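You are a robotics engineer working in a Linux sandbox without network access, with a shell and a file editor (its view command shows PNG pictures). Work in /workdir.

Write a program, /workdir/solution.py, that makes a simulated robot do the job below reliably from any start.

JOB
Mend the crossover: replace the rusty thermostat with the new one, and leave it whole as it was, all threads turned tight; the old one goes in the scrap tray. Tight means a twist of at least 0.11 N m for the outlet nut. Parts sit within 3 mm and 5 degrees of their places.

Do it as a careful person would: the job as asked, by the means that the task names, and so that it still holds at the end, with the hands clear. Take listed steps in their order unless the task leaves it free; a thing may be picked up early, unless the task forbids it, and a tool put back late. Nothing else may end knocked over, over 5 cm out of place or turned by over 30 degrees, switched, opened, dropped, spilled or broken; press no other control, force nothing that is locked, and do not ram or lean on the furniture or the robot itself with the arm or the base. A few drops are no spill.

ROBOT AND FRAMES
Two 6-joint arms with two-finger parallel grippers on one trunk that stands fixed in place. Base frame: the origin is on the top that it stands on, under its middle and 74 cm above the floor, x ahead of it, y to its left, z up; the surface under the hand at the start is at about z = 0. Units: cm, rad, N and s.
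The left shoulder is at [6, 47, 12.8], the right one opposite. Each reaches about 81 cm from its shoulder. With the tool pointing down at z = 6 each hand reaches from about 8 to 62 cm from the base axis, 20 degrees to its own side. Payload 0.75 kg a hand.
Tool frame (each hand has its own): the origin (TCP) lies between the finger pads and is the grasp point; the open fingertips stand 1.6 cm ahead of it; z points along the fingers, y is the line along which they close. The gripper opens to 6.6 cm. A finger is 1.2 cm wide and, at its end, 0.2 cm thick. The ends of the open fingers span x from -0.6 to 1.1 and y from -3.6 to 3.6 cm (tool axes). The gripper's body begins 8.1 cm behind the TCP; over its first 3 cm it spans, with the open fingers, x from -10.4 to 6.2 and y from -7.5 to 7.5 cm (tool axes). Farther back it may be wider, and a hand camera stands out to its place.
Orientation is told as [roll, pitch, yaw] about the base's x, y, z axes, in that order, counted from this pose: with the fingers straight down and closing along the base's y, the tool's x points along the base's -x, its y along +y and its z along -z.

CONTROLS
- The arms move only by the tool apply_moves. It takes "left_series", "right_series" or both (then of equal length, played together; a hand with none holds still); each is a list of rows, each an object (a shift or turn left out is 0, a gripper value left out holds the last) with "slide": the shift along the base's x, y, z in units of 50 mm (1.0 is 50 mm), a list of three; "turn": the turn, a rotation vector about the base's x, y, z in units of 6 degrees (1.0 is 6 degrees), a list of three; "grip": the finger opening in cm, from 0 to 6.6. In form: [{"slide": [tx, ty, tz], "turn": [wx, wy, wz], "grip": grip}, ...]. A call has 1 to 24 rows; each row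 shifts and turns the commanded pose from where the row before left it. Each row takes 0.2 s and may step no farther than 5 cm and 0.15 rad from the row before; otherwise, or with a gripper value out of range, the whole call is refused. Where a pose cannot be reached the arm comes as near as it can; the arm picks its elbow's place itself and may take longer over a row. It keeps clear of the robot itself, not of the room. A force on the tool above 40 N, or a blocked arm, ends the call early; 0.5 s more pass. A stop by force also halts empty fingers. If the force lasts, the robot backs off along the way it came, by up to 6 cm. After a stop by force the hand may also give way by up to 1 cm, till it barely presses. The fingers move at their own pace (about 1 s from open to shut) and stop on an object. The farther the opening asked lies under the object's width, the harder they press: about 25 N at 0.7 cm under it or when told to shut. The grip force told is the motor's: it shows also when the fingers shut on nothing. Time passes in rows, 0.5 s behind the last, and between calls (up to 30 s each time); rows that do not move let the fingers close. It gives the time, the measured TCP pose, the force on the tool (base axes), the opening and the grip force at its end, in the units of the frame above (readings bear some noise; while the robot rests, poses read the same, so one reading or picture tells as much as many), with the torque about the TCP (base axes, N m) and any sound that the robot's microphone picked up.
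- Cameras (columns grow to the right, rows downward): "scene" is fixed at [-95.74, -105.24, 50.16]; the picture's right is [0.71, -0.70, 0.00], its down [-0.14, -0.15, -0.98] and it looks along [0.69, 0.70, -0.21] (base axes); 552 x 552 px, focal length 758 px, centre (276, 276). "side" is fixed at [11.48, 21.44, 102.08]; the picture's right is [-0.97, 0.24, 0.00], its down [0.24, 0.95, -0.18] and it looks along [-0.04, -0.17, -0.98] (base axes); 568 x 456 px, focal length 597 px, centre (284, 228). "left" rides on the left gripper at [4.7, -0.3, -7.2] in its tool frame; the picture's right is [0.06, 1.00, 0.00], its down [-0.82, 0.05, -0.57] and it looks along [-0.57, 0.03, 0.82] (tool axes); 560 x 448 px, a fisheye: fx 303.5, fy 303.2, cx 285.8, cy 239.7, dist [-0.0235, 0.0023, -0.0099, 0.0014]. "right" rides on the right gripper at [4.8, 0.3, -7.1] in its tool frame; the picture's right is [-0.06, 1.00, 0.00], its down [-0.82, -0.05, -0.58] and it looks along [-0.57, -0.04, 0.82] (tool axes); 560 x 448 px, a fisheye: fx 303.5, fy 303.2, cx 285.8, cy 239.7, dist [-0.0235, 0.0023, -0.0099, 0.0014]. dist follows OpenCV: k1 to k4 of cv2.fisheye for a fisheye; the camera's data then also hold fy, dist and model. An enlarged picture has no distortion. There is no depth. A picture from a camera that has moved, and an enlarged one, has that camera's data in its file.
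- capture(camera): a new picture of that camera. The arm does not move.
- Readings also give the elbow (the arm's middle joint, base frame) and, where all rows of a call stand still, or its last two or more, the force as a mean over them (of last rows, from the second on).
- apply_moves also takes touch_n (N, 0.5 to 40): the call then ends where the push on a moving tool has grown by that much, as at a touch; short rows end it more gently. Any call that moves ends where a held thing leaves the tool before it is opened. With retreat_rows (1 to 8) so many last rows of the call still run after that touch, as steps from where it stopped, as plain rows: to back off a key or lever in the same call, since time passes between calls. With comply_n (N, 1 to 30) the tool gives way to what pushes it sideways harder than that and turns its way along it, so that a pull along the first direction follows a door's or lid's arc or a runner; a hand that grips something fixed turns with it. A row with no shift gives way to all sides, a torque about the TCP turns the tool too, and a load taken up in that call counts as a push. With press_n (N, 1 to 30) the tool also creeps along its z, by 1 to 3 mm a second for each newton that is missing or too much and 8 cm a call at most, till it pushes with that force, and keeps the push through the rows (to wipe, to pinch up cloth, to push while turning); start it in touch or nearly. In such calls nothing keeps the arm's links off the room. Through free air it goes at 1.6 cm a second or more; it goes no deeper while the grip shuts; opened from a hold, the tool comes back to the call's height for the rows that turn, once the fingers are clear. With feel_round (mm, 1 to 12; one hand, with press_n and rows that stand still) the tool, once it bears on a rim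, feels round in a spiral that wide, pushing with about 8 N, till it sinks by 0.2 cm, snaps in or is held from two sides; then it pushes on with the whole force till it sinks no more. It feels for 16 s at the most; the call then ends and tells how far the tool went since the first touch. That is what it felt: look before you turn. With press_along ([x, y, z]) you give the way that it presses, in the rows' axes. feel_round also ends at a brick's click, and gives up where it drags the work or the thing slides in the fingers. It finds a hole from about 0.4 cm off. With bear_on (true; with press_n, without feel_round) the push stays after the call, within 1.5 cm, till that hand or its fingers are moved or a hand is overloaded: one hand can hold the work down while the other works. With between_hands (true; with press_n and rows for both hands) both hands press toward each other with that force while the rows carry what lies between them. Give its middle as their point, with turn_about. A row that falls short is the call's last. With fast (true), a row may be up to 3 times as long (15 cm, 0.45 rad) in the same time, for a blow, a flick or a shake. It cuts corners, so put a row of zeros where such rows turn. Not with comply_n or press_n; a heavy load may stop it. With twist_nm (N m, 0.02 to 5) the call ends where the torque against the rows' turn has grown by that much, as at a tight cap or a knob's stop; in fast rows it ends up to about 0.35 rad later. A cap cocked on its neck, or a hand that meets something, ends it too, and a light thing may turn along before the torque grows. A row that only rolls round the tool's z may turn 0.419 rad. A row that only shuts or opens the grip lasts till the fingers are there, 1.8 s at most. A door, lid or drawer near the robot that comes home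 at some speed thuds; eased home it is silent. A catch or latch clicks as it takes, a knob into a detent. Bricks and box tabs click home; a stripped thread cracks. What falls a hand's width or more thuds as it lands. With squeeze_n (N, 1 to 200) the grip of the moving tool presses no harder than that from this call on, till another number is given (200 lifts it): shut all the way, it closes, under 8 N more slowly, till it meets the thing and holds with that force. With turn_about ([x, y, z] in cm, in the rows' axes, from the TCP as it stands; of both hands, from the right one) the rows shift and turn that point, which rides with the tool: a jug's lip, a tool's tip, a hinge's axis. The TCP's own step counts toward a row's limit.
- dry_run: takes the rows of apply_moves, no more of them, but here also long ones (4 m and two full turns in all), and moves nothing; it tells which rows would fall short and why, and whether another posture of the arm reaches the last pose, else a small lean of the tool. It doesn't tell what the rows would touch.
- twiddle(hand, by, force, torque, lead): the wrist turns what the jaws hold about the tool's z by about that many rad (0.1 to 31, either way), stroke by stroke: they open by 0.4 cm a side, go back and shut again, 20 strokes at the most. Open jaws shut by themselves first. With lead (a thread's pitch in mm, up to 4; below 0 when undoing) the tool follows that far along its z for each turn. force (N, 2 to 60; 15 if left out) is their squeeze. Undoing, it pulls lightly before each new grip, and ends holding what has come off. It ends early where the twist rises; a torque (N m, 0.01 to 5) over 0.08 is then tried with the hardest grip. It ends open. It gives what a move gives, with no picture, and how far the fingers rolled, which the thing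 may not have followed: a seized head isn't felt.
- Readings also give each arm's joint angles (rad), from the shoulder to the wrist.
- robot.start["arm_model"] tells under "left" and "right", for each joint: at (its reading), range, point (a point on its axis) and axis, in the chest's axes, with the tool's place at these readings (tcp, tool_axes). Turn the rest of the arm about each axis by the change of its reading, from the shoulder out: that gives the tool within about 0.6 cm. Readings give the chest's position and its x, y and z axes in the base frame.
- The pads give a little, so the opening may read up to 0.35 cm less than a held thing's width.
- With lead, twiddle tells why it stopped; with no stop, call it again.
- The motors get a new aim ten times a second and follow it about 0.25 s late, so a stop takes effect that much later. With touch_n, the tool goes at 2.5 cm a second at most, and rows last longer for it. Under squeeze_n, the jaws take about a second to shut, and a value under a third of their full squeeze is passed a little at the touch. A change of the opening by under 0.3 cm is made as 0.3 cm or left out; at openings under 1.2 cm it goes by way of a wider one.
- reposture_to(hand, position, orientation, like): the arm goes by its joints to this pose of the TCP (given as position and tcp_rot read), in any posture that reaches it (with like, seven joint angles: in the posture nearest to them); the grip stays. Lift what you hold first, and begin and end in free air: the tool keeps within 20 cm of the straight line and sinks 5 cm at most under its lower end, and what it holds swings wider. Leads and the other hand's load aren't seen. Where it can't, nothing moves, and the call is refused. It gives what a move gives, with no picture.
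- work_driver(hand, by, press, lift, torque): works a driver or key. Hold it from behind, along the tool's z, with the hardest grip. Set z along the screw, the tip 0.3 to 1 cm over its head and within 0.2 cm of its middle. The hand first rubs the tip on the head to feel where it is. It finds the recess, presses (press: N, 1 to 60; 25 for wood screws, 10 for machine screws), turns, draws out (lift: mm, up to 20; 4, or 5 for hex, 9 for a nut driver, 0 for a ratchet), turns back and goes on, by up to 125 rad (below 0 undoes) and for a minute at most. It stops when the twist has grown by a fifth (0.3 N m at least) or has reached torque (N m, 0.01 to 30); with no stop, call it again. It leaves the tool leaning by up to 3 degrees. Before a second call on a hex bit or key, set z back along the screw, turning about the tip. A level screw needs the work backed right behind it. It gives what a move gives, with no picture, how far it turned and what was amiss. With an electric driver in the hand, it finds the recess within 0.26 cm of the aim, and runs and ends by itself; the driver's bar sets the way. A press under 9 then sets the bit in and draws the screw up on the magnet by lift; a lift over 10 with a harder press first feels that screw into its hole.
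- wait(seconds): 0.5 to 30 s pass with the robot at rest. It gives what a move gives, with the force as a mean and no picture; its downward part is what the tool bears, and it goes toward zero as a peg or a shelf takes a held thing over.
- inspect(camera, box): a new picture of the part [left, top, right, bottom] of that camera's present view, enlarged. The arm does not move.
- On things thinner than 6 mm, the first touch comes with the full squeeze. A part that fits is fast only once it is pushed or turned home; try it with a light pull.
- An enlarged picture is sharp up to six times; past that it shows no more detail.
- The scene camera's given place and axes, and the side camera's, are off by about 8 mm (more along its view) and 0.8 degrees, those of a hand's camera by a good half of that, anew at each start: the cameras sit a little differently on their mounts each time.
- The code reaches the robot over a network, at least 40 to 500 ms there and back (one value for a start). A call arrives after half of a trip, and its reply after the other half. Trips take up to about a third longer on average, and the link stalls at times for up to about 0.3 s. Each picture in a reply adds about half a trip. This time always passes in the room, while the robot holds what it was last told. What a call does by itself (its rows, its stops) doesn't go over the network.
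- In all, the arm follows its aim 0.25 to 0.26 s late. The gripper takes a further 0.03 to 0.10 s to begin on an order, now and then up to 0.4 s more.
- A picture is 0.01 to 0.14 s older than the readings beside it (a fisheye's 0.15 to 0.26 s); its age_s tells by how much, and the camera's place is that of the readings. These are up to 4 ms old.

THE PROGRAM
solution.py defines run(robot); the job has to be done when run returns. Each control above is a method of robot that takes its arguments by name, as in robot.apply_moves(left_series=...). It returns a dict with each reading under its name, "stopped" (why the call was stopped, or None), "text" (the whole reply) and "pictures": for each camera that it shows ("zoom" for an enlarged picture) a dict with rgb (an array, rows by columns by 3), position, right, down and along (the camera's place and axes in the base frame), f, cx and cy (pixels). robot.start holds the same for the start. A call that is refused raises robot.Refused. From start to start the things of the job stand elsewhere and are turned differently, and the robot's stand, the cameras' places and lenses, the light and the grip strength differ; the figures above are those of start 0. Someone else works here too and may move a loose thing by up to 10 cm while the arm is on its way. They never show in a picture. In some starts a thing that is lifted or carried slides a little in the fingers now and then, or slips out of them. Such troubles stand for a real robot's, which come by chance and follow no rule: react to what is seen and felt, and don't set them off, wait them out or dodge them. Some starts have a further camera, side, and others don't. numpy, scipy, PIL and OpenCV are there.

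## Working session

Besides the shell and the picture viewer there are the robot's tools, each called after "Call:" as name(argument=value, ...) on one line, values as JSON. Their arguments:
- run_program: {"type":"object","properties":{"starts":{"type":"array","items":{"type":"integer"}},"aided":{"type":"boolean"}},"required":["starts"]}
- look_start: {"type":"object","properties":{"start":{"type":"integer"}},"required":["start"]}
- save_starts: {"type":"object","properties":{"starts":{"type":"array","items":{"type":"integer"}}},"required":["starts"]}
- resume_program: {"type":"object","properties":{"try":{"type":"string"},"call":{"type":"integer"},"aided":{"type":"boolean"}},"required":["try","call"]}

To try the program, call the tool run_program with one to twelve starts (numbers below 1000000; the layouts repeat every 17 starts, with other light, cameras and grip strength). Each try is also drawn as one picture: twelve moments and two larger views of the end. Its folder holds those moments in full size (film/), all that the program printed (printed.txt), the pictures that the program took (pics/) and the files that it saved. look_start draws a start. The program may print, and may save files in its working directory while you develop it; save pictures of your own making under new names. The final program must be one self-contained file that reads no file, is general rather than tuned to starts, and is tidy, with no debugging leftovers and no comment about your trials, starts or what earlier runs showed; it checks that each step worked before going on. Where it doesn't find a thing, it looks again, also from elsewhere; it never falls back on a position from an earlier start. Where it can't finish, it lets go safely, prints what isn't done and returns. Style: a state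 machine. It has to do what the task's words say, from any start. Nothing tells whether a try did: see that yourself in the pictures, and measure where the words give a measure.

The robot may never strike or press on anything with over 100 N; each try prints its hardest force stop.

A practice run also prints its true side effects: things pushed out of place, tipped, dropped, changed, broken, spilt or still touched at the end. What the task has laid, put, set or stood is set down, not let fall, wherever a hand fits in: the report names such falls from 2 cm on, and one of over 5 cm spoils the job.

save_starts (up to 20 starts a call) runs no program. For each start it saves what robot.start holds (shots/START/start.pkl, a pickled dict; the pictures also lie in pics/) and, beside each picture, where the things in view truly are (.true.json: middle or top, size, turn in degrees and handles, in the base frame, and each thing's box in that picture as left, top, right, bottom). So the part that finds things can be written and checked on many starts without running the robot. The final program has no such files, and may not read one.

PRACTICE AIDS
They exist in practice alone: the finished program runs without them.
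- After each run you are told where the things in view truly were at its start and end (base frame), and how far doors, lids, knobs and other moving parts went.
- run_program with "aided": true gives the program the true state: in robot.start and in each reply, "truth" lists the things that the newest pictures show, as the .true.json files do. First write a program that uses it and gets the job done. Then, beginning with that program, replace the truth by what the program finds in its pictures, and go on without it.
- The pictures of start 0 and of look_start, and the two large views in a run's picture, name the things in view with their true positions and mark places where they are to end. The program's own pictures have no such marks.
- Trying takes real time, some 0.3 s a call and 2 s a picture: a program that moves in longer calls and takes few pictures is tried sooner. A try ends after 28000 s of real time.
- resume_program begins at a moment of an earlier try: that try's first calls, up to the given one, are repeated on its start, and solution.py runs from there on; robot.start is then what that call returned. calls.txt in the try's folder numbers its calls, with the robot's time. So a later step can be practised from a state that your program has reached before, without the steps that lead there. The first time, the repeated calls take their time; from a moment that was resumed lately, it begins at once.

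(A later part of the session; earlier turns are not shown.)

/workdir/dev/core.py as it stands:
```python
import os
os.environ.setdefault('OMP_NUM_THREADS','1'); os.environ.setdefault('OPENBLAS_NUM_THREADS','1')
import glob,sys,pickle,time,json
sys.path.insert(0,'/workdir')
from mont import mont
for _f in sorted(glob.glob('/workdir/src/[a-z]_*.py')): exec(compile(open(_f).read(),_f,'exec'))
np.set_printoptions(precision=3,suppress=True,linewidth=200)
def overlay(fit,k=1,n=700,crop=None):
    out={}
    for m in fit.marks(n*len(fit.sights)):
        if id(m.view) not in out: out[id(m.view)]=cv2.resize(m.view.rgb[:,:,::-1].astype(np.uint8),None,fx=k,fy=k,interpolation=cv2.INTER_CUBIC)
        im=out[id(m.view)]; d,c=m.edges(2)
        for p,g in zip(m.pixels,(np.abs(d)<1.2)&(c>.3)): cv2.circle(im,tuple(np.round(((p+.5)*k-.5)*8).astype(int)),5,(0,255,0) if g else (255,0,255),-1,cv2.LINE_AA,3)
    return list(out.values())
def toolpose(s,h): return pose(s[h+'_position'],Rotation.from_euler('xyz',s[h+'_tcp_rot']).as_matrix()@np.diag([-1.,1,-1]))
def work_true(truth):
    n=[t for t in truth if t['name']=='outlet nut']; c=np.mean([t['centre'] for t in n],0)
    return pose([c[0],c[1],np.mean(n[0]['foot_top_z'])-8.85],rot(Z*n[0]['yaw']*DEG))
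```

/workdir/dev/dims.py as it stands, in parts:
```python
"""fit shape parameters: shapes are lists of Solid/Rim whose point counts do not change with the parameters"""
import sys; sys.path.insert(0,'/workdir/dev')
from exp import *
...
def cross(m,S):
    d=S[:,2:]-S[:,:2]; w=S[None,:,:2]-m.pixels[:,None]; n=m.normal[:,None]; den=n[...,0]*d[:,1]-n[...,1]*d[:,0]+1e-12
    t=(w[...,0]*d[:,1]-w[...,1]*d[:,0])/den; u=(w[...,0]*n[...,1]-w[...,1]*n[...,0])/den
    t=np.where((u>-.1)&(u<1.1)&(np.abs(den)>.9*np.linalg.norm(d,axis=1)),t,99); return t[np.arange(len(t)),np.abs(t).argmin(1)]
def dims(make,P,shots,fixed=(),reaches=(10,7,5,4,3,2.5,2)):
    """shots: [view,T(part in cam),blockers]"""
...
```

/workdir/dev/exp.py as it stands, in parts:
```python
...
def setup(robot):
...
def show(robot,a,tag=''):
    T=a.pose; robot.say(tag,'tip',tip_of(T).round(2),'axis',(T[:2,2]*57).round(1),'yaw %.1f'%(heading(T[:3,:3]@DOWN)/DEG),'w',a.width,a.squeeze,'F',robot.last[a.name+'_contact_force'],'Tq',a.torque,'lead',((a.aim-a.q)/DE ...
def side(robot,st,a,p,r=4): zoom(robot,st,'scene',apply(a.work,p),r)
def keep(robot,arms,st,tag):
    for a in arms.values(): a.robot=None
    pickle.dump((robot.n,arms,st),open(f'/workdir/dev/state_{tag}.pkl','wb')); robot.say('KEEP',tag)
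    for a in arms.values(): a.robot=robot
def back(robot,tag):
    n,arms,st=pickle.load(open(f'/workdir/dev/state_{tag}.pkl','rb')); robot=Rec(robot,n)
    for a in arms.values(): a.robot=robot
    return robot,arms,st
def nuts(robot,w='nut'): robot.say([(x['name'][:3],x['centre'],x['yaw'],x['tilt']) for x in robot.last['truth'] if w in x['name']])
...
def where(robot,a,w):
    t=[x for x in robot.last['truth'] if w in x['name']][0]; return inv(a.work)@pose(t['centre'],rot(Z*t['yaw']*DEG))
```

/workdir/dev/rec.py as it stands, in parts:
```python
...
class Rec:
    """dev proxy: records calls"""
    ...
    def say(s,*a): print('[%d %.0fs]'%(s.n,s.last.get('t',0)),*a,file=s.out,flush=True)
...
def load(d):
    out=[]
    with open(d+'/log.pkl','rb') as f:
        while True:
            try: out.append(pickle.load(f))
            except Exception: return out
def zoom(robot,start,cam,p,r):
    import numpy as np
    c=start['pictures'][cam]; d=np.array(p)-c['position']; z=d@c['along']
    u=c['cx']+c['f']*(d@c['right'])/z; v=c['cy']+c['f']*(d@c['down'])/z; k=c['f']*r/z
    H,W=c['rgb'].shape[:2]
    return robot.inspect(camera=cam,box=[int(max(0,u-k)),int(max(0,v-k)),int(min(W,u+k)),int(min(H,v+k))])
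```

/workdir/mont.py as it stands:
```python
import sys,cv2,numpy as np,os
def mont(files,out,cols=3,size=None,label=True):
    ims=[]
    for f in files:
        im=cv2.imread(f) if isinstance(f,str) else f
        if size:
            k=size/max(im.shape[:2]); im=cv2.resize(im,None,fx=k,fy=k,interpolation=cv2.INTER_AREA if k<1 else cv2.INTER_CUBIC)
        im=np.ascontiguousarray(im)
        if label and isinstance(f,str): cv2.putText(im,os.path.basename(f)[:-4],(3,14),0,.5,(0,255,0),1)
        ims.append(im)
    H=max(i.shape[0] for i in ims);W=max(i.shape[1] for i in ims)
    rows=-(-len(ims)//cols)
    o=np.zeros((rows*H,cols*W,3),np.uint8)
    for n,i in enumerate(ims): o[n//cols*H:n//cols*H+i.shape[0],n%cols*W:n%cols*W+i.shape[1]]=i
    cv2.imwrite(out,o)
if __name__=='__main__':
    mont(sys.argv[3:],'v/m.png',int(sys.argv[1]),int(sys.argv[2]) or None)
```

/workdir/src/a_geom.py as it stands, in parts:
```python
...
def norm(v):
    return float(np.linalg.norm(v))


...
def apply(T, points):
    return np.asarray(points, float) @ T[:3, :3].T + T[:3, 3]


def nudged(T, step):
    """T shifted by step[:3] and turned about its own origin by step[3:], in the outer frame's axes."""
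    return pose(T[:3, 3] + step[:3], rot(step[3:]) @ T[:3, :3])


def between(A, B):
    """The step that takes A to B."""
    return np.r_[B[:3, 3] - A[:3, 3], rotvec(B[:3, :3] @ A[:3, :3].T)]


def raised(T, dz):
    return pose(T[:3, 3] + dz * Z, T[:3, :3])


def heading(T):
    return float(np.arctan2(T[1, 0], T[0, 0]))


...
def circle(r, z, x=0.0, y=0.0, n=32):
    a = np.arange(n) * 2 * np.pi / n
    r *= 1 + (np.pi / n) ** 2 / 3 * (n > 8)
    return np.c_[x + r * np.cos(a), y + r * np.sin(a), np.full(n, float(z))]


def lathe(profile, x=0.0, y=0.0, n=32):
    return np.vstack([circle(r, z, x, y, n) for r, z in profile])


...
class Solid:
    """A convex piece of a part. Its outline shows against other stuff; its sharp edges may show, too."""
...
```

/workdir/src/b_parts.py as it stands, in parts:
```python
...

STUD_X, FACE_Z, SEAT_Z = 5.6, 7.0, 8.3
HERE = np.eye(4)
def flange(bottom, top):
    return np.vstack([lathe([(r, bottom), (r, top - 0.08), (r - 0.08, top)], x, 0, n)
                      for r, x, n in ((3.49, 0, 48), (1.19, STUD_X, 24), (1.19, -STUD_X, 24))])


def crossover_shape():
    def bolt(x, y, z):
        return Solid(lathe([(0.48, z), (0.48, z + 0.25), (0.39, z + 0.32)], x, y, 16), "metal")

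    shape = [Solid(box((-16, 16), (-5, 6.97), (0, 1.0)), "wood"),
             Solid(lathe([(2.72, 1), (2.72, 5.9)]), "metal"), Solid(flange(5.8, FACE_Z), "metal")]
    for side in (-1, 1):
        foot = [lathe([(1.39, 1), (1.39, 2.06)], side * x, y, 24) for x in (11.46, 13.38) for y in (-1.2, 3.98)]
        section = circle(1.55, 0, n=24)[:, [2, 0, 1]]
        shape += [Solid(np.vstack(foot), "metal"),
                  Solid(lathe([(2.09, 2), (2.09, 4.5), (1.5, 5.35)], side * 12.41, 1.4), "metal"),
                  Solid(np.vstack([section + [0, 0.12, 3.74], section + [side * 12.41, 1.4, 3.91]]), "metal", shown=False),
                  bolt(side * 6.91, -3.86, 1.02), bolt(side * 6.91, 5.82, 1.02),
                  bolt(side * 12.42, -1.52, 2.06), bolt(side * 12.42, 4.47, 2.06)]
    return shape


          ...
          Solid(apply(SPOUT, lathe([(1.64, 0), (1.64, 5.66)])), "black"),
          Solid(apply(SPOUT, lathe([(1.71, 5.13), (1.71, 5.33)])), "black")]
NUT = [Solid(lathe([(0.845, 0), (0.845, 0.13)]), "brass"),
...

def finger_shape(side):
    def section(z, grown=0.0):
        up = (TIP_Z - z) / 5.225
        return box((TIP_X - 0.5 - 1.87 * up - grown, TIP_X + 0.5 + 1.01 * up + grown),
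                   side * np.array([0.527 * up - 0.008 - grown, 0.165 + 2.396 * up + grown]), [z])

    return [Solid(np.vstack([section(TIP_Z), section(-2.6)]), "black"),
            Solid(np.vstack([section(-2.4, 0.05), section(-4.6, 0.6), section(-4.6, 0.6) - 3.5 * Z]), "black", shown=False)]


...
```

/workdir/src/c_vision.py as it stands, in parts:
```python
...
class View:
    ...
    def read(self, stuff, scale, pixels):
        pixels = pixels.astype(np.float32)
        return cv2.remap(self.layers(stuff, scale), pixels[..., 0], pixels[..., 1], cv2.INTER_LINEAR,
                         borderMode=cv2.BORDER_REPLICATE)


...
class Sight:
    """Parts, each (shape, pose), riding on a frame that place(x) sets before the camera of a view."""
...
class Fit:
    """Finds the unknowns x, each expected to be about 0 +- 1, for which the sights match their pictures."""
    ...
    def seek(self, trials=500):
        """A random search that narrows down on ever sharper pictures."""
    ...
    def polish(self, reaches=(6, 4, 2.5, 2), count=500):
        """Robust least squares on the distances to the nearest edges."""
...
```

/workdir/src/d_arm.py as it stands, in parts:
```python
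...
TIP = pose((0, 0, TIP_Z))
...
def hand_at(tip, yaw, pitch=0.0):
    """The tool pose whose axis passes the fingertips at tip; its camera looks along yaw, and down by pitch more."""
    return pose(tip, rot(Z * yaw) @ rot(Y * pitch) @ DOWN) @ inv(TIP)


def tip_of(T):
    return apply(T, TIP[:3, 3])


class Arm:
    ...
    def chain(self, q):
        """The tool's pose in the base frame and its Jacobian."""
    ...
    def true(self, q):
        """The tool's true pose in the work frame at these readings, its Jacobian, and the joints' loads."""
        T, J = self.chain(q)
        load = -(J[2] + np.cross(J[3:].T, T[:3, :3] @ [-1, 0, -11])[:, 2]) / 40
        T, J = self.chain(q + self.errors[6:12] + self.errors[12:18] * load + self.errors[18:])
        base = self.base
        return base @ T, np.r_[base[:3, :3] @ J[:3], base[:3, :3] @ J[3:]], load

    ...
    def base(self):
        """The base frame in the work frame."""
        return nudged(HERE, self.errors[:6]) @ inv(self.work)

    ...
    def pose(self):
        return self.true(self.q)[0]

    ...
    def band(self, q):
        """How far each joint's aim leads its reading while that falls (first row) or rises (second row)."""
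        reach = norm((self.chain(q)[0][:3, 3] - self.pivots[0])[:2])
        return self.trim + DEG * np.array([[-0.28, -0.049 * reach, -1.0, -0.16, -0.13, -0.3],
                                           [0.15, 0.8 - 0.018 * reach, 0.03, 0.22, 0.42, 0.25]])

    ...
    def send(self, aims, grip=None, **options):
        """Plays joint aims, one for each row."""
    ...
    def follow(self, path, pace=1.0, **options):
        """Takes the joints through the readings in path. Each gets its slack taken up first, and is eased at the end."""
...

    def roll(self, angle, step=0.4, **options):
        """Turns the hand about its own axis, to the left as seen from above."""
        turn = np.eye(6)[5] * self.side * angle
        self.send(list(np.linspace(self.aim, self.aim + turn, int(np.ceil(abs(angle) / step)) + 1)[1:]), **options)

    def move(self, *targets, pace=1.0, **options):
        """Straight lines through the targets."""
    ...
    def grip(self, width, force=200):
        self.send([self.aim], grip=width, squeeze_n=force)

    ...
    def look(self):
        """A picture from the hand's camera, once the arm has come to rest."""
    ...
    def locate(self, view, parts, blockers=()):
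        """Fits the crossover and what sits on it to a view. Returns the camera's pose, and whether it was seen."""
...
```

View /workdir/v/m.png

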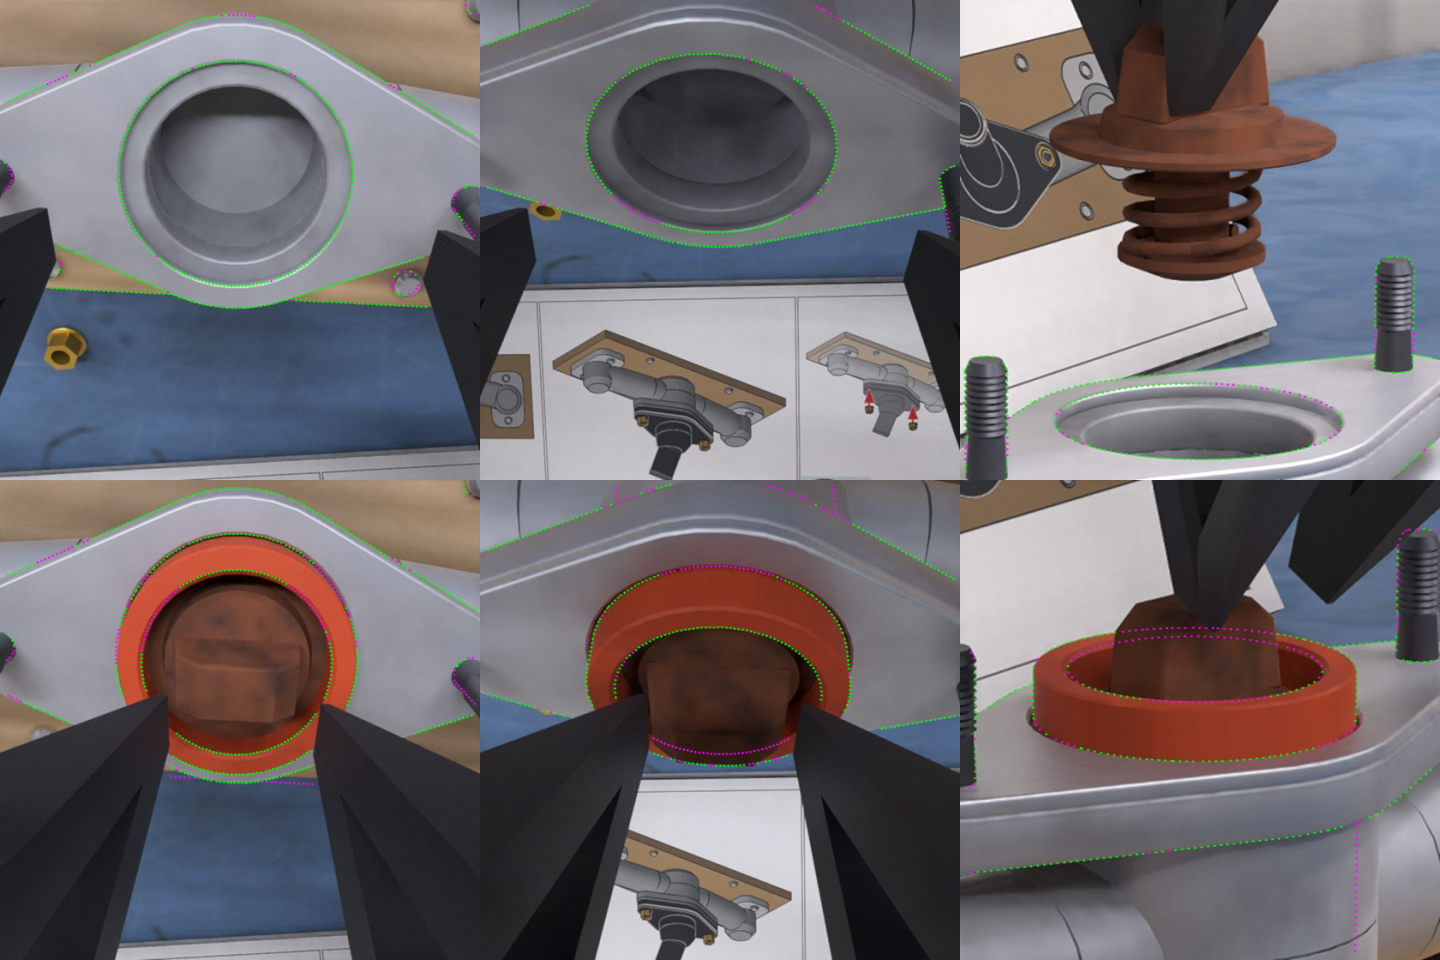

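```bash
cd /workdir && cat > dev/t9.py <<'E'
from dims import *
for s in range(17):
    st=pickle.load(open(f'/workdir/shots/{s}/start.pkl','rb')); tr={}
    T=[]
    for f in glob.glob(f'/workdir/shots/{s}/pics/*.true.json'):
        j=json.load(open(f)); j=j if isinstance(j,list) else j.get('things',j); T=j if len(j)>len(T) else T
    d={t['name']:t for t in T}; o=d['water outlet']
    g=lambda k:(d[k]['centre'][:2],int(d[k]['yaw'])) if k in d else None
    print(s,'bore',(np.array(o['centre'])-.6*rot(Z*o['yaw']*DEG)[:,1])[:2].round(1),o['yaw'],'new',g('new thermostat'),'tray',g('scrap tray')[0] if g('scrap tray') else None,'hold',g('thermostat holder'),'leaf',g('thermostat leaflet'))
E
python3 dev/t9.py
cat > solution.py <<'E'
import sys; sys.path.insert(0,'/workdir/dev')
from exp import *
def run(robot):
    st=robot.start; robot=Rec(robot); arms=setup(robot); a=arms['left']; b=arms['right']
    b.move(b.base@hand_at((8,-30,16),90*DEG,-50*DEG)); a.move(a.base@hand_at((14,4,19),0)); b.look(); zoom(robot,st,'scene',(5,0,22),24)
    a.move(a.base@hand_at((14,4,19),-90*DEG)); b.look(); zoom(robot,st,'scene',(5,0,22),24)
    b.move(b.base@hand_at((22,-36,22),0))
    keep(robot,arms,st,'mast')
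    for z in (2,9):
      for yaw in (0,-90,-135,-180):
        for y in (0,8,14):
            A=a.chain(a.aim)[0]; rows=[]
            for B in [hand_at((26,y,z),yaw*DEG)]+[hand_at((20-k,y,z),yaw*DEG) for k in range(22)]:
                s=between(A,B); A=B; rows.append({'slide':list(s[:3]/5),'turn':list(s[3:]/6/DEG)})
            r=robot.r.dry_run(left_series=rows); robot.say(z,yaw,y,r['text'][:170].replace('\n',' | '))
    robot.say({k:v for k,v in r.items()})
E
```

```text
0 bore [19.9 -2.5] -92.0 new ([5.1, -14.9], 15) tray [17.5, 26.6] hold ([14.4, -29.3], -92) leaf ([47.2, -6.9], -102)
1 bore [15.2 -4.6] -92.0 new ([25.1, -34.3], 67) tray [12.6, 24.5] hold ([10.0, -31.4], -92) leaf ([36.1, -4.0], -91)
2 bore [19.6 -0.5] -88.0 new ([18.8, -18.9], 95) tray [15.1, 28.3] hold ([16.2, -27.7], -88) leaf ([47.6, -6.6], -75)
3 bore [16.5 -3.9] -94.0 new ([21.1, -22.0], 154) tray [15.1, 25.3] hold ([10.1, -30.5], -94) leaf ([45.3, -5.4], -101)
4 bore [15.9  0.3] -76.0 new ([17.9, -17.6], -25) tray [5.8, 27.6] hold ([17.9, -27.0], -76) leaf ([43.0, 17.8], -69)
5 bore [20.1 -4.6] -97.0 new ([13.9, -21.6], -154) tray [20.2, 24.6] hold ([12.3, -30.9], -97) leaf ([40.3, -17.1], -107)
6 bore [13.3  4.4] 85.0 new ([20.0, 23.8], -155) tray [14.3, -24.8] hold ([20.0, 30.9], 85) leaf None
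7 bore [17.3 -5.2] -95.0 new ([27.7, -18.8], 71) tray [16.3, 24.0] hold ([10.7, -31.8], -95) leaf ([45.0, -9.4], -104)
8 bore [16.3 -1.5] -79.0 new ([17.3, -20.3], 155) tray [7.1, 26.2] hold ([17.3, -28.8], -79) leaf ([44.0, 15.4], -83)
9 bore [9.3 3.2] 98.0 new ([20.8, 36.2], -159) tray [16.7, -25.1] hold ([10.1, 30.6], 98) leaf None
10 bore [19.3 -0.6] -86.0 new ([25.6, -23.3], -132) tray [14.0, 28.1] hold ([16.6, -27.9], -86) leaf ([45.4, -1.9], -77)
11 bore [17.9 -2.2] -84.0 new ([26.4, -23.5], 15) tray [11.6, 26.3] hold ([16.0, -29.5], -84) leaf ([40.6, 3.5], -78)
12 bore [19.5 -3.9] -94.0 new ([25.1, -28.7], 50) tray [18.1, 25.4] hold ([13.1, -30.4], -94) leaf ([46.2, 1.4], -75)
13 bore [16.5 -2.8] -84.0 new ([3.5, -11.5], -92) tray [10.1, 25.7] hold ([14.7, -30.1], -84) leaf ([44.3, -9.5], -96)
14 bore [17.2  8.3] 83.0 new ([30.1, 19.2], -130) tray [17.2, -20.8] hold ([24.7, 34.7], 83) leaf None
15 bore [17.  -3.8] -86.0 new ([25.2, -21.7], -10) tray [11.4, 24.9] hold ([14.4, -31.1], -86) leaf ([45.2, -5.2], -78)
16 bore [13.1 -0.5] 99.0 new ([18.0, 27.7], -87) tray [21.1, -28.6] hold ([22.4, 20.5], 136) leaf None
```

Call:
run_program(starts=[9], aided=true)

```text
start 9: the program ran to its end; ended at 70 s after 49 calls; force stops 0; side effects: none; picture: runs/019_start9/film.png
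truly, at the start (base frame, cm): new thermostat middle [20.8, 36.2, 2.2], turned -159.0 degrees; water outlet middle [8.7, 3.1, 11.2], turned 98.0 degrees; outlet nut middle [10.1, -2.3, 8.7], turned 98.0 degrees; outlet nut middle [8.5, 8.7, 8.7], turned 98.0 degrees; scrap top [16.7, -25.1, 0.2], turned 98.0 degrees; thermostat holder middle [10.1, 30.6, 1.4], turned 98.0 degrees; scrap tray middle [16.7, -25.1, 1.5], turned 98.0 degrees
truly, at the end (base frame, cm): new thermostat middle [20.8, 36.2, 2.2], turned -159.0 degrees; water outlet middle [8.7, 3.1, 11.2], turned 98.0 degrees; outlet nut middle [10.1, -2.3, 8.7], turned 98.0 degrees; outlet nut middle [8.5, 8.7, 8.7], turned 98.0 degrees; scrap top [16.7, -25.1, 0.2], turned 98.0 degrees; scrap tray middle [16.7, -25.1, 1.5], turned 98.0 degrees; thermostat holder middle [10.1, 30.6, 1.4], turned 98.0 degrees; thermostat leaflet middle [-22.8, -2.6, 13.1], turned 93.0 degrees
```

```bash
cd /workdir && cat runs/019_start*/dev.txt | cut -c1-700; python3 mont.py 2 640 $(ls runs/019_start9/pics/*.png | tail -4)
```

```text
[3 3s] True [ 0.374 -0.85  -0.061  0.004 -0.003 -0.004]
[6 11s] True [ 0.138 -0.047 -0.58   0.003  0.002  0.009]
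[8 16s] fix True innov [-0.53 -0.07 -0.03 -2.19  0.8  -0.26] res [ 0.    0.   -0.02 -0.    0.01  0.01] tip [13.43 -2.06 21.02] axis [-0.5 -2.4]
[10 20s] fix True innov [ 0.04  0.09 -0.17 -0.25 -0.17  0.02] res [-0.    0.01  0.   -0.08 -0.01  0.  ] tip [ 5.73 -0.19 17.92] axis [ 0.4 -0.2]
[13 29s] fix True innov [ 0.54  0.63  0.31  1.08 -1.73 -1.81] res [-0.01  0.01 -0.01  0.   -0.    0.  ] tip [-13.42   2.48  21.49] axis [1.7 0.9]
[15 32s] fix True innov [ 0.01  0.06 -0.06  0.03 -0.15  0.1 ] res [-0.   -0.01 -0.    0.01 -0.03  0.02] tip [-5.94  1.05 18.12] axis [-0.1  0.1]
[25 61s] KEEP mast
[25 61s] 2 0 0 left hand would fall short: row 15, 16, 17, 18, 19, 20, 21, 22, 23 (row 15: the arm would meet the robot's body; short by 0.6 cm and 0.0 rad; no clear posture reaches the
[25 61s] 2 0 8 left hand would fall short: row 17, 18, 19, 20, 21, 22, 23 (row 17: the arm would meet the robot's body; short by 0.7 cm and 0.0 rad; no clear posture reaches the last po
[25 61s] 2 0 14 every row is in reach
[25 61s] 2 -90 0 left hand would fall short: row 13, 14, 15, 16, 17, 18, 19, 20, 21, 22, 23 (row 13: the arm would meet the robot's body; short by 1.1 cm and 0.0 rad; no clear posture rea
[25 61s] 2 -90 8 left hand would fall short: row 20, 21, 22, 23 (row 20: the arm would meet the robot's body; short by 1.0 cm and 0.0 rad; no clear posture reaches the last pose from here
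[25 61s] 2 -90 14 every row is in reach
[25 61s] 2 -135 0 left hand would fall short: row 14, 15, 16, 17, 18, 19, 20, 21, 22, 23 (row 14: the arm would meet the robot's body; short by 1.1 cm and 0.0 rad; no clear posture reaches
[25 61s] 2 -135 8 left hand would fall short: row 14, 15, 16, 17, 18, 19, 20, 21, 22, 23 (row 14: the arm would meet the robot's body; short by 1.1 cm and 0.0 rad; no clear posture reaches
[25 61s] 2 -135 14 every row is in reach
[25 61s] 2 -180 0 left hand would fall short: row 11, 12, 13, 14, 15, 16, 17, 18, 19, 20, 21, 22, 23 (row 11: the arm would meet the robot's body; short by 0.6 cm and 0.0 rad; no clear pos
[25 61s] 2 -180 8 left hand would fall short: row 17, 18, 19, 20, 21, 22, 23 (row 17: the arm would meet the robot's body; short by 0.6 cm and 0.0 rad; no clear posture reaches the last po
[25 61s] 2 -180 14 every row is in reach
[25 61s] 9 0 0 left hand would fall short: row 18, 19, 20, 21, 22, 23 (row 18: the arm would meet the robot's body; short by 1.3 cm and 0.0 rad; no clear posture reaches the last pose f
[25 61s] 9 0 8 left hand would fall short: row 22, 23 (row 22: the arm would meet the robot's body; short by 1.0 cm and 0.0 rad; no clear posture reaches the last pose from here; it doe
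[25 61s] 9 0 14 every row is in reach
[25 61s] 9 -90 0 left hand would fall short: row 16, 17, 18, 19, 20, 21, 22, 23 (row 16: the arm would meet the robot's body; short by 1.0 cm and 0.0 rad; no clear posture reaches the las
[25 61s] 9 -90 8 left hand would fall short: row 22, 23 (row 22: the arm would meet the robot's body; short by 0.6 cm and 0.0 rad; no clear posture reaches the last pose from here; it doe
[25 61s] 9 -90 14 every row is in reach
[25 61s] 9 -135 0 left hand would fall short: row 17, 18, 19, 20, 21, 22, 23 (row 17: the arm would meet the robot's body; short by 0.4 cm and 0.0 rad; no clear posture reaches the last po
[25 61s] 9 -135 8 left hand would fall short: row 16, 17, 18, 19, 20, 21, 22, 23 (row 16: the arm would meet the robot's body; short by 0.8 cm and 0.0 rad; no clear posture reaches the las
[25 61s] 9 -135 14 every row is in reach
[25 61s] 9 -180 0 left hand would fall short: row 13, 14, 15, 16, 17, 18, 19, 20, 21, 22, 23 (row 13: the arm would meet the robot's body; short by 0.4 cm and 0.0 rad; no clear posture rea
[25 61s] 9 -180 8 left hand would fall short: row 22, 23 (row 22: the arm would meet the robot's body; short by 1.0 cm and 0.0 rad; no clear posture reaches the last pose from here; it doe
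[25 61s] 9 -180 14 every row is in reach
[25 61s] {'stopped': None, 'text': 'every row is in reach', 'every row is in reach': '', 'truth': [{'name': 'new thermostat', 'centre': [20.8, 36.2, 2.2], 'size': [5.4, 5.4, 4.8], 'yaw': -159.0, 'tilt': 0, 'foot_top_z': [-0.2, 4.6]}, {'name': 'water outlet', 'centre': [8.7, 3.1, 11.2], 'size': [13.6, 8.1, 8.7], 'yaw': 98.0, 'tilt': 0, 'foot_top_z': [6.8, 15.5]}, {'name': 'outlet nut', 'centre': [10.1, -2.3, 8.7], 'size': [1.6, 1.6, 1.1], 'yaw': 98.0, 'tilt': 0, 'foot_top_z': [8.1, 9.2]}, {'name': 'outlet nut', 'centre': [8.5, 8.7, 8.7], 'size': [1.6, 1.6, 1.1], 'yaw': 98.0, 'tilt': 0, 'foot_top_z': [8.1, 9.2]}, {'name': 'scrap', 'top': [16.7, -25.1, 0.2], 'size': [14.4, 12.4], 'yaw': 98.0}, 
```

View /workdir/v/m.png

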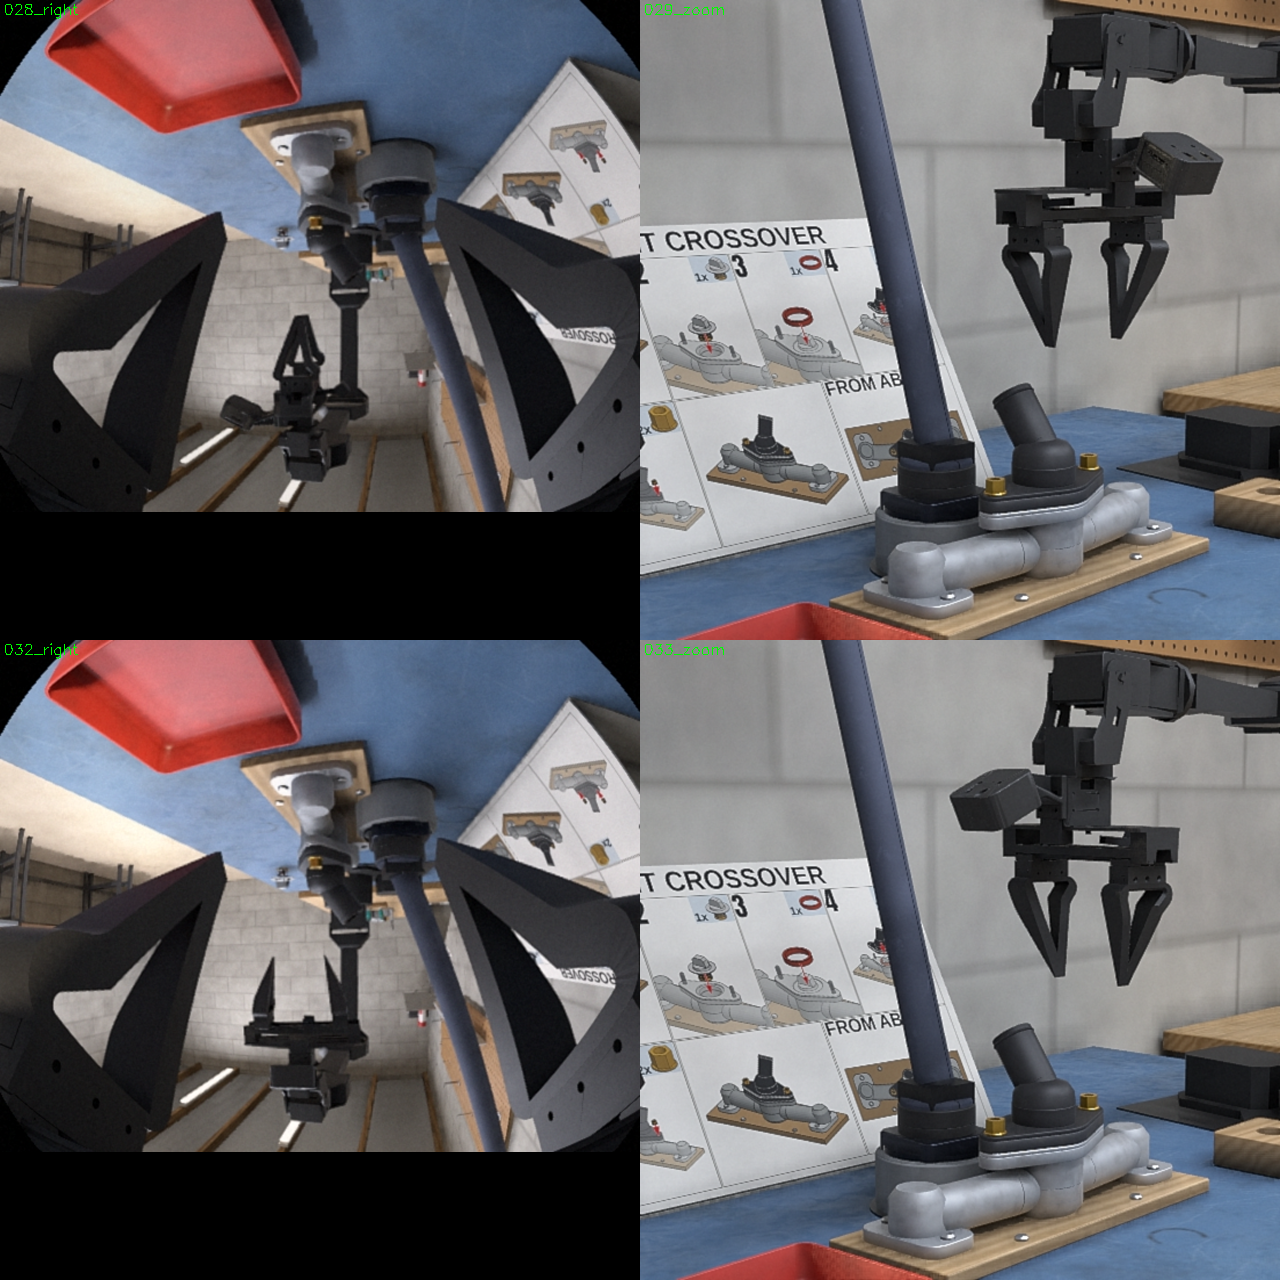

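```bash
cd /workdir
cat > dev/band.py <<'E'
from dims import *
import collections
st=pickle.load(open('/workdir/shots/15/start.pkl','rb'))
class R: start=st
a=Arm(R,'left')
rows=[json.loads(l) for l in open('/workdir/dev/follow.log')]
rows=[r for r in rows if r[0]>=sys.argv[1]]
q=np.array([r[2] for r in rows]); tgt=np.array([r[4] for r in rows]); way=np.array([r[5] for r in rows]); dq=np.array([r[6] for r in rows])/DEG; e=(q-tgt)/DEG; want=dq-e
reach=np.array([norm((a.chain(x)[0][:3,3]-a.pivots[0])[:2]) for x in q])
for j in range(6):
    for s in(-1,1):
        out=''
        for lo,hi in((0,.25),(.25,.7),(.7,3),(3,10),(10,400)):
            m=(way[:,j]==s)&(abs(want[:,j])>lo)&(abs(want[:,j])<=hi)
            out+=' | %3d %5.2f %4.2f'%(m.sum(),np.median(e[m,j]),1.48*np.median(abs(e[m,j]-np.median(e[m,j])))) if m.sum() else ' |               '
        print(j,'%2d'%s,out)
for s in(-1,1):
  for j in (1,2): print(j,s,[(lo,round(np.median(e[m,j]),2)) for lo in range(15,60,8) if (m:=(way[:,j]==s)&(abs(want[:,j])>.7)&(reach>lo)&(reach<lo+8)).sum()>1])
E
python3 dev/band.py 0 | sed 's/np.float64//g'
```

```text
0 -1  |   9 -0.03 0.10 |   3 -0.03 0.13 |                |   3  0.15 0.06 |  19 -0.04 0.11
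0  1  |  10 -0.04 0.09 |   3  0.14 0.01 |   3 -0.05 0.03 |   3  0.03 0.06 |  19 -0.01 0.20
1 -1  |  25  0.14 0.09 |   6  0.25 0.25 |   4  0.14 0.09 |   7  0.35 0.17 |  13  0.02 0.24
1  1  |   9  0.04 0.18 |   6  0.11 0.06 |  11  0.09 0.17 |   9 -0.07 0.17 |  24 -0.02 0.14
2 -1  |   8 -0.01 0.16 |  13  0.36 0.26 |   7 -0.05 0.22 |   7  0.24 0.22 |  19  0.07 0.26
2  1  |   9  0.09 0.13 |   2  0.28 0.14 |  13  0.03 0.27 |   7  0.14 0.18 |  24  0.07 0.29
3 -1  |  27 -0.07 0.12 |   5 -0.06 0.14 |   1  0.03 0.00 |                |   6  0.24 0.14
3  1  |  20  0.03 0.04 |   3  0.19 0.25 |   2  0.03 0.00 |                |  10 -0.16 0.22
4 -1  |  11 -0.02 0.09 |   4 -0.11 0.06 |   9  0.04 0.25 |  13  0.06 0.20 |  14  0.09 0.15
4  1  |   9  0.01 0.05 |   9 -0.38 0.25 |  10  0.18 0.26 |  15  0.04 0.07 |  20  0.03 0.16
5 -1  |   7 -0.08 0.08 |  12 -0.02 0.08 |   3  0.10 0.07 |   6  0.00 0.22 |  20  0.12 0.22
5  1  |   3  0.40 0.05 |  14  0.12 0.08 |   4  0.09 0.08 |   2  0.07 0.12 |  30 -0.00 0.14
1 -1 [(23, (0.12)), (31, (0.16)), (39, (0.35)), (47, (0.08))]
2 -1 [(23, (0.15)), (31, (0.07)), (39, (-0.11)), (47, (0.39))]
1 1 [(15, (0.03)), (23, (0.05)), (31, (0.03)), (39, (0.0)), (47, (-0.11))]
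2 1 [(15, (0.19)), (23, (0.1)), (31, (-0.08)), (39, (0.0)), (47, (0.36))]
```

```bash
cd /workdir && python3 - <<'E'
s=open('src/b_parts.py').read()
s=s.replace('''             Solid(lathe([(2.72, 1), (2.72, 5.9)]), "metal"), Solid(flange(5.8, FACE_Z), "metal")]''','''             Solid(lathe([(2.72, 1), (2.72, 5.9)]), "metal"), Solid(flange(5.8, FACE_Z), "metal"),
             Rim(circle(2.75, FACE_Z + 0.01))]''')
s=s.replace('''                  bolt(side * 6.91, -3.86''','''                  Solid(lathe([(0.375, FACE_Z), (0.375, 9.03), (0.28, STUD_Z)], side * STUD_X, 0, 16), "black"),
                  bolt(side * 6.91, -3.86''')
s=s.replace("STUD_X, FACE_Z, SEAT_Z = 5.6, 7.0, 8.3","STUD_X, STUD_Z, FACE_Z, SEAT_Z = 5.6, 9.23, 7.0, 8.3")
s=s.replace('''(1.71, 5.33)])), "black")]''','''(1.71, 5.33)])), "black"),
          Rim(circle(0.49, 1.28, STUD_X, n=16)), Rim(circle(0.49, 1.28, -STUD_X, n=16))]''')
s=s.replace('''

def finger_shape''','''RING = [Solid(lathe([(2.66, 0), (2.66, 1.0)], n=40), "red"), Rim(circle(2.13, 1.0), "red"), Rim(circle(2.13, 0), "red", -Z)]
TRAY = [Solid(np.vstack([lathe([(1.2, 0), (1.2, 3.4)], x, y, 16) for x in (-6.3, 6.3) for y in (-5.3, 5.3)]), "red")]
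HOLDER = [Solid(box((-4, 4), (-4, 4), (0, 3.2)), "wood", creases=True)]


def thermostat_shape(stuff):
    bridge = np.vstack([box((-x, x), (-0.6, 0.6), [z]) for x, z in ((1.5, 3.1), (1.3, 4.4), (0.8, 4.8))])
    return [Solid(lathe([(2.7, 2.5), (2.7, 2.65)], n=40), stuff), Solid(bridge, stuff, creases=True),
            Solid(lathe([(1.8, 2.65), (1.7, 3.1)]), stuff, creases=True),
            Solid(lathe([(0.75, 0), (1.4, 0.3), (1.4, 0.5)]), None),
            Solid(lathe([(1.42, 0.45), (1.42, 2.5)], n=16), stuff, shown=False)]


def finger_shape''')
open('src/b_parts.py','w').write(s)

s=open('src/c_vision.py').read()
s+='''

class Shot:
    """A view with its camera's pose in the work frame, and the fingers that stand before it."""

    def __init__(self, view, camera, fingers):
        self.view, self.camera, self.fingers = view, camera, fingers

    def blockers(self, parts):
        return self.fingers + [(shape, inv(self.camera) @ at, -0.05) for shape, at in parts]


def measure(shape, guess, slack, shots, others=(), seeds=2):
    """Fits a part near a guess of its pose, which is off by about slack. The fit's pose tells where it is."""
    middle = pose(np.vstack([solid.points for solid in shape]).mean(0))

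    def place(x):
        return nudged(guess @ middle, np.multiply(slack, x)) @ inv(middle)

    sights = [Sight(shot.view, [(shape, HERE)], lambda x, back=inv(shot.camera): back @ place(x), shot.blockers(others))
              for shot in shots]
    fits = [Fit(sights, 6).polish()] + [Fit(sights, 6, seed).seek().polish() for seed in range(seeds)]
    best = max(fits, key=lambda fit: fit.match + fit.likeness)
    best.pose = place(best.x)
    return best
'''
open('src/c_vision.py','w').write(s)

s=open('src/d_arm.py').read()
s=s.replace('''    def roll(self''','''    def shift(self, joints, axes, point, goal, **options):
        """Takes a point that rides on the tool to goal along these axes, by these joints alone."""
        T, J, _ = self.true(self.q)
        lever = J[:3] + np.cross(J[3:].T, T[:3, :3] @ point).T
        turn = np.zeros(6)
        turn[joints] = np.linalg.lstsq(lever[np.ix_(axes, joints)], (goal - apply(T, point))[axes], rcond=0.05)[0]
        low, high = self.band(self.q)
        start = np.where(np.abs(turn) > 0.0012, self.q + np.where(turn > 0, high, low), self.aim)
        end = np.where(np.abs(turn) > 0.0012, self.q + turn + (low + high) / 2, self.aim)
        rows = int(np.ceil(norm(lever @ turn) / 0.25)) + 1
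        self.send(list(np.linspace(start, start + turn, rows)) + [start + turn] * 2 + [end], **options)

    def align(self, point, goal, within=0.05):
        """Brings a point on the tool right over goal with the wrist, whose steps are the finest."""
        for _ in range(5):
            if norm((apply(self.pose, point) - goal)[:2]) < within:
                break
            self.shift([3, 4], [0, 1], point, goal)

    def sink(self, depth, **options):
        """A short way down, or up, with the shoulder alone, which leaves the hand's aim as it is."""
        self.shift([1], [2], TIP[:3, 3], tip_of(self.pose) - depth * Z, **options)

    def ease(self, **options):
        """Stops pushing: every joint's aim goes to the middle of its slack."""
        self.send([self.q + self.band(self.q).mean(0)], **options)

    def roll(self''')
open('src/d_arm.py','w').write(s)
E
cat >> dev/exp.py <<'E'
def shot(robot,a,parts=C,held=None):
    v=a.look(); bl=[(held[0],inv(a.mount)@held[1],.15)] if held else []
    a.locate(v,parts,bl); return Shot(v,a.pose@a.mount,a.blockers())
def P6(T): return (between(HERE,T)*[1,1,1,57.3,57.3,57.3]).round(2)
def Ptilt(T): return '%s yaw %.1f tilt %s'%(T[:3,3].round(2),heading(T)/DEG,(T[:2,2]*57.3).round(1))
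def see(robot,a,shape,guess,slack,tag,parts=C,held=False,others=()):
    s=shot(robot,a,parts,(shape,inv(a.pose)@guess)); f=measure(shape,guess,slack,[s],others)
    robot.say(tag,Ptilt(f.pose),'m %.2f l %.2f'%(f.match,f.likeness),'sd',(np.sqrt(np.diag(f.spread))*slack*[1,1,1,57,57,57]).round(2)); cv2.imwrite('o%03d_%s.png'%(robot.n,tag),overlay(f,2)[0][140:700,260:900]); return f.pose
E
cat > solution.py <<'E'
import sys; sys.path.insert(0,'/workdir/dev')
from exp import *
def run(robot):
    robot,arms,st=back(robot,'empty2'); a=arms['left']; b=arms['right']; NEW=thermostat_shape('metal'); sl=np.array([.3,.3,.2,.03,.03,.08])
    N=pose((18.43,6.93,0),rot(Z*76*DEG)); G=hand_at((.35,0,3.45),0)
    b.move(raised(N@G,3),grip=2.6); N=see(robot,b,NEW,N,sl*[1,1,1,.1,.1,1],'bench')
    b.move(raised(N@G,2),N@G,pace=.3); show(robot,b); b.grip(0); H=inv(b.pose)@N; show(robot,b)
    b.move(raised(b.pose,2),pace=.4); H=inv(b.pose)@see(robot,b,NEW,b.pose@H,sl,'lift'); robot.say(P6(inv(G@H)))
    S=pose((0,0,4.2),rot(Z*np.pi))
    b.move(raised(b.pose,9),raised(S@inv(H),7)); H=inv(b.pose)@see(robot,b,NEW,b.pose@H,sl,'hover'); robot.say(P6(inv(G@H)))
    b.move(raised(S@inv(H),1),pace=.5); H=inv(b.pose)@see(robot,b,NEW,b.pose@H,sl,'hover1'); robot.say(P6(inv(G@H)))
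    b.H=H; keep(robot,arms,st,'newhover'); c=apply(H,(0,0,2.5))
    for off in ((0,0),(.15,0),(0,.15),(-.15,0),(0,-.25)):
        b.align(c,np.array(off+(0,))); robot.say(off,'aligned',apply(b.pose,c).round(2))
        b.sink(apply(b.pose,c)[2]-6.7+.3); robot.say('sunk',apply(b.pose,c).round(2),robot.last['right_contact_force']); see(robot,b,NEW,b.pose@H,sl*.4,'in'); side(robot,st,b,(0,0,7.5),3.3); nuts(robot,'new')
        b.sink(-1)
E
```

```text
(no output)
```

Call:
resume_program(try="018_start15", call=285, aided=true)

```text
start 15: the program ran to its end; ended at 561 s after 48 calls; force stops 0; side effects: ts new is still touched; picture: runs/020_start15/film.png
truly, at the start (base frame, cm): new thermostat middle [25.2, -21.7, 2.0], turned -10.0 degrees; water outlet middle [17.6, -3.8, 10.9], turned -86.0 degrees; outlet nut middle [16.6, 1.8, 8.4], turned -86.0 degrees; outlet nut middle [17.4, -9.4, 8.4], turned -86.0 degrees; scrap top [11.4, 24.9, 0.0], turned -86.0 degrees; thermostat leaflet middle [45.2, -5.2, 12.8], turned -78.0 degrees; thermostat holder middle [14.4, -31.1, 1.2], turned -86.0 degrees; scrap tray middle [11.4, 24.9, 1.3], turned -86.0 degrees
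truly, at the end (base frame, cm): new thermostat middle [16.8, -3.8, 7.0], turned 92.0 degrees; outlet seal middle [1.1, 15.3, 0.1], turned -102.0 degrees; water outlet middle [6.4, -22.7, 3.9], turned -86.0 degrees; outlet nut middle [26.4, 10.8, 0.1], turned 175.0 degrees; outlet nut middle [28.0, -10.2, 0.1], turned 14.0 degrees; rusty thermostat middle [13.6, 24.7, 2.4], turned -86.0 degrees; scrap top [11.4, 24.9, 0.0], turned -86.0 degrees; scrap tray middle [11.4, 24.9, 1.3], turned -86.0 degrees; thermostat leaflet middle [45.2, -5.2, 12.8], turned -78.0 degrees; thermostat holder middle [14.4, -31.1, 1.2], turned -86.0 degrees
```

```bash
cd /workdir && cat runs/020_start*/dev.txt | sed 's/Tq \[[^]]*\]//' | cut -c1-170; python3 mont.py 5 300 $(ls runs/020_start15/o*.png | head -5) $(ls runs/020_start15/pics/*zoom.png | tail -5)
```

```text
[287 490s] bench [18.49  6.88  0.02] yaw 76.7 tilt [-0.1  0. ] m 0.85 l 0.81 sd [0.   0.01 0.02 0.13 0.13 0.36]
[288 493s]  tip [18.51  7.15  3.44] axis [ 0.2 -0.1] yaw 76.8 w 2.58 0.1 F [-2.6, -3.8, -3.1]  lead [-0.2 -0.8 -0.4  0.   0.  -0.1]
[289 494s]  tip [18.51  7.15  3.44] axis [ 0.2 -0.1] yaw 76.8 w 1.2 33.1 F [-2.7, -3.7, 0.6]  lead [-0.2 -0.8 -0.4  0.   0.  -0.1]
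[291 496s] lift [18.49  6.91  1.84] yaw 77.3 tilt [-0.5  0.2] m 0.81 l 0.86 sd [0.   0.01 0.01 0.14 0.15 0.3 ]
[291 496s] [-0.07  0.05 -0.03  0.02  0.12 -0.71]
[293 502s] hover [-0.1   0.1  10.97] yaw -178.8 tilt [-0.3 -0.4] m 0.74 l 0.61 sd [0.01 0.01 0.01 0.2  0.15 0.33]
[293 502s] [-0.09  0.05  0.1   0.47  0.09 -1.8 ]
[295 504s] hover1 [-0.05  0.11  5.16] yaw -179.5 tilt [-0.  -0.3] m 0.71 l 0.50 sd [0.01 0.01 0.01 0.19 0.15 0.33]
[295 504s] [-0.14  0.02 -0.05  0.93  0.45 -2.45]
[295 504s] KEEP newhover
[300 513s] (0, 0) aligned [0.09 0.02 7.64]
[301 515s] sunk [-0.01 -0.13  6.84] [-0.5, 1.3, 2.4]
[302 515s] in [ 0.17 -0.14  4.38] yaw -178.3 tilt [-1.5  0.9] m 0.68 l 0.51 sd [0.01 0.01 0.02 0.17 0.23 0.31]
[303 515s] [('new', [16.9, -3.9, 6.3], 93.0, 2)]
[309 526s] (0.15, 0) aligned [ 0.21 -0.04  7.41]
[310 529s] sunk [ 0.21 -0.04  7.02] [-0.9, -0.3, 4.0]
[311 529s] in [ 0.4  -0.05  4.44] yaw 178.9 tilt [-2.   0.7] m 0.74 l 0.50 sd [0.01 0.01 0.01 0.17 0.14 0.29]
[312 529s] [('new', [17.0, -4.1, 6.4], 93.0, 2)]
[318 540s] (0, 0.15) aligned [-0.    0.18  7.6 ]
[319 542s] sunk [0.02 0.13 6.98] [0.5, 1.9, 8.2]
[320 542s] in [0.2  0.19 4.48] yaw 179.6 tilt [-1.4 -0.3] m 0.73 l 0.52 sd [0.01 0.   0.01 0.18 0.17 0.3 ]
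[321 542s] [('new', [17.2, -3.9, 6.4], 93.0, 2)]
[323 547s] (-0.15, 0) aligned [-0.11 -0.03  7.54]
[324 550s] sunk [-0.05 -0.05  6.74] [-2.2, -7.7, -0.3]
[325 550s] in [-0.02  0.01  4.24] yaw -179.3 tilt [ 0.1 -0.7] m 0.68 l 0.43 sd [0.01 0.01 0.01 0.18 0.16 0.32]
[326 550s] [('new', [17.0, -3.9, 6.2], 92.0, 1)]
[329 556s] (0, -0.25) aligned [-0.02 -0.3   7.34]
[330 558s] sunk [ 0.05 -0.28  6.9 ] [-1.2, -5.7, 2.7]
[331 558s] in [ 0.11 -0.34  4.41] yaw 179.9 tilt [-0.8  1.9] m 0.70 l 0.52 sd [0.01 0.   0.01 0.16 0.18 0.26]
[332 558s] [('new', [16.7, -3.9, 6.4], 92.0, 3)]
```

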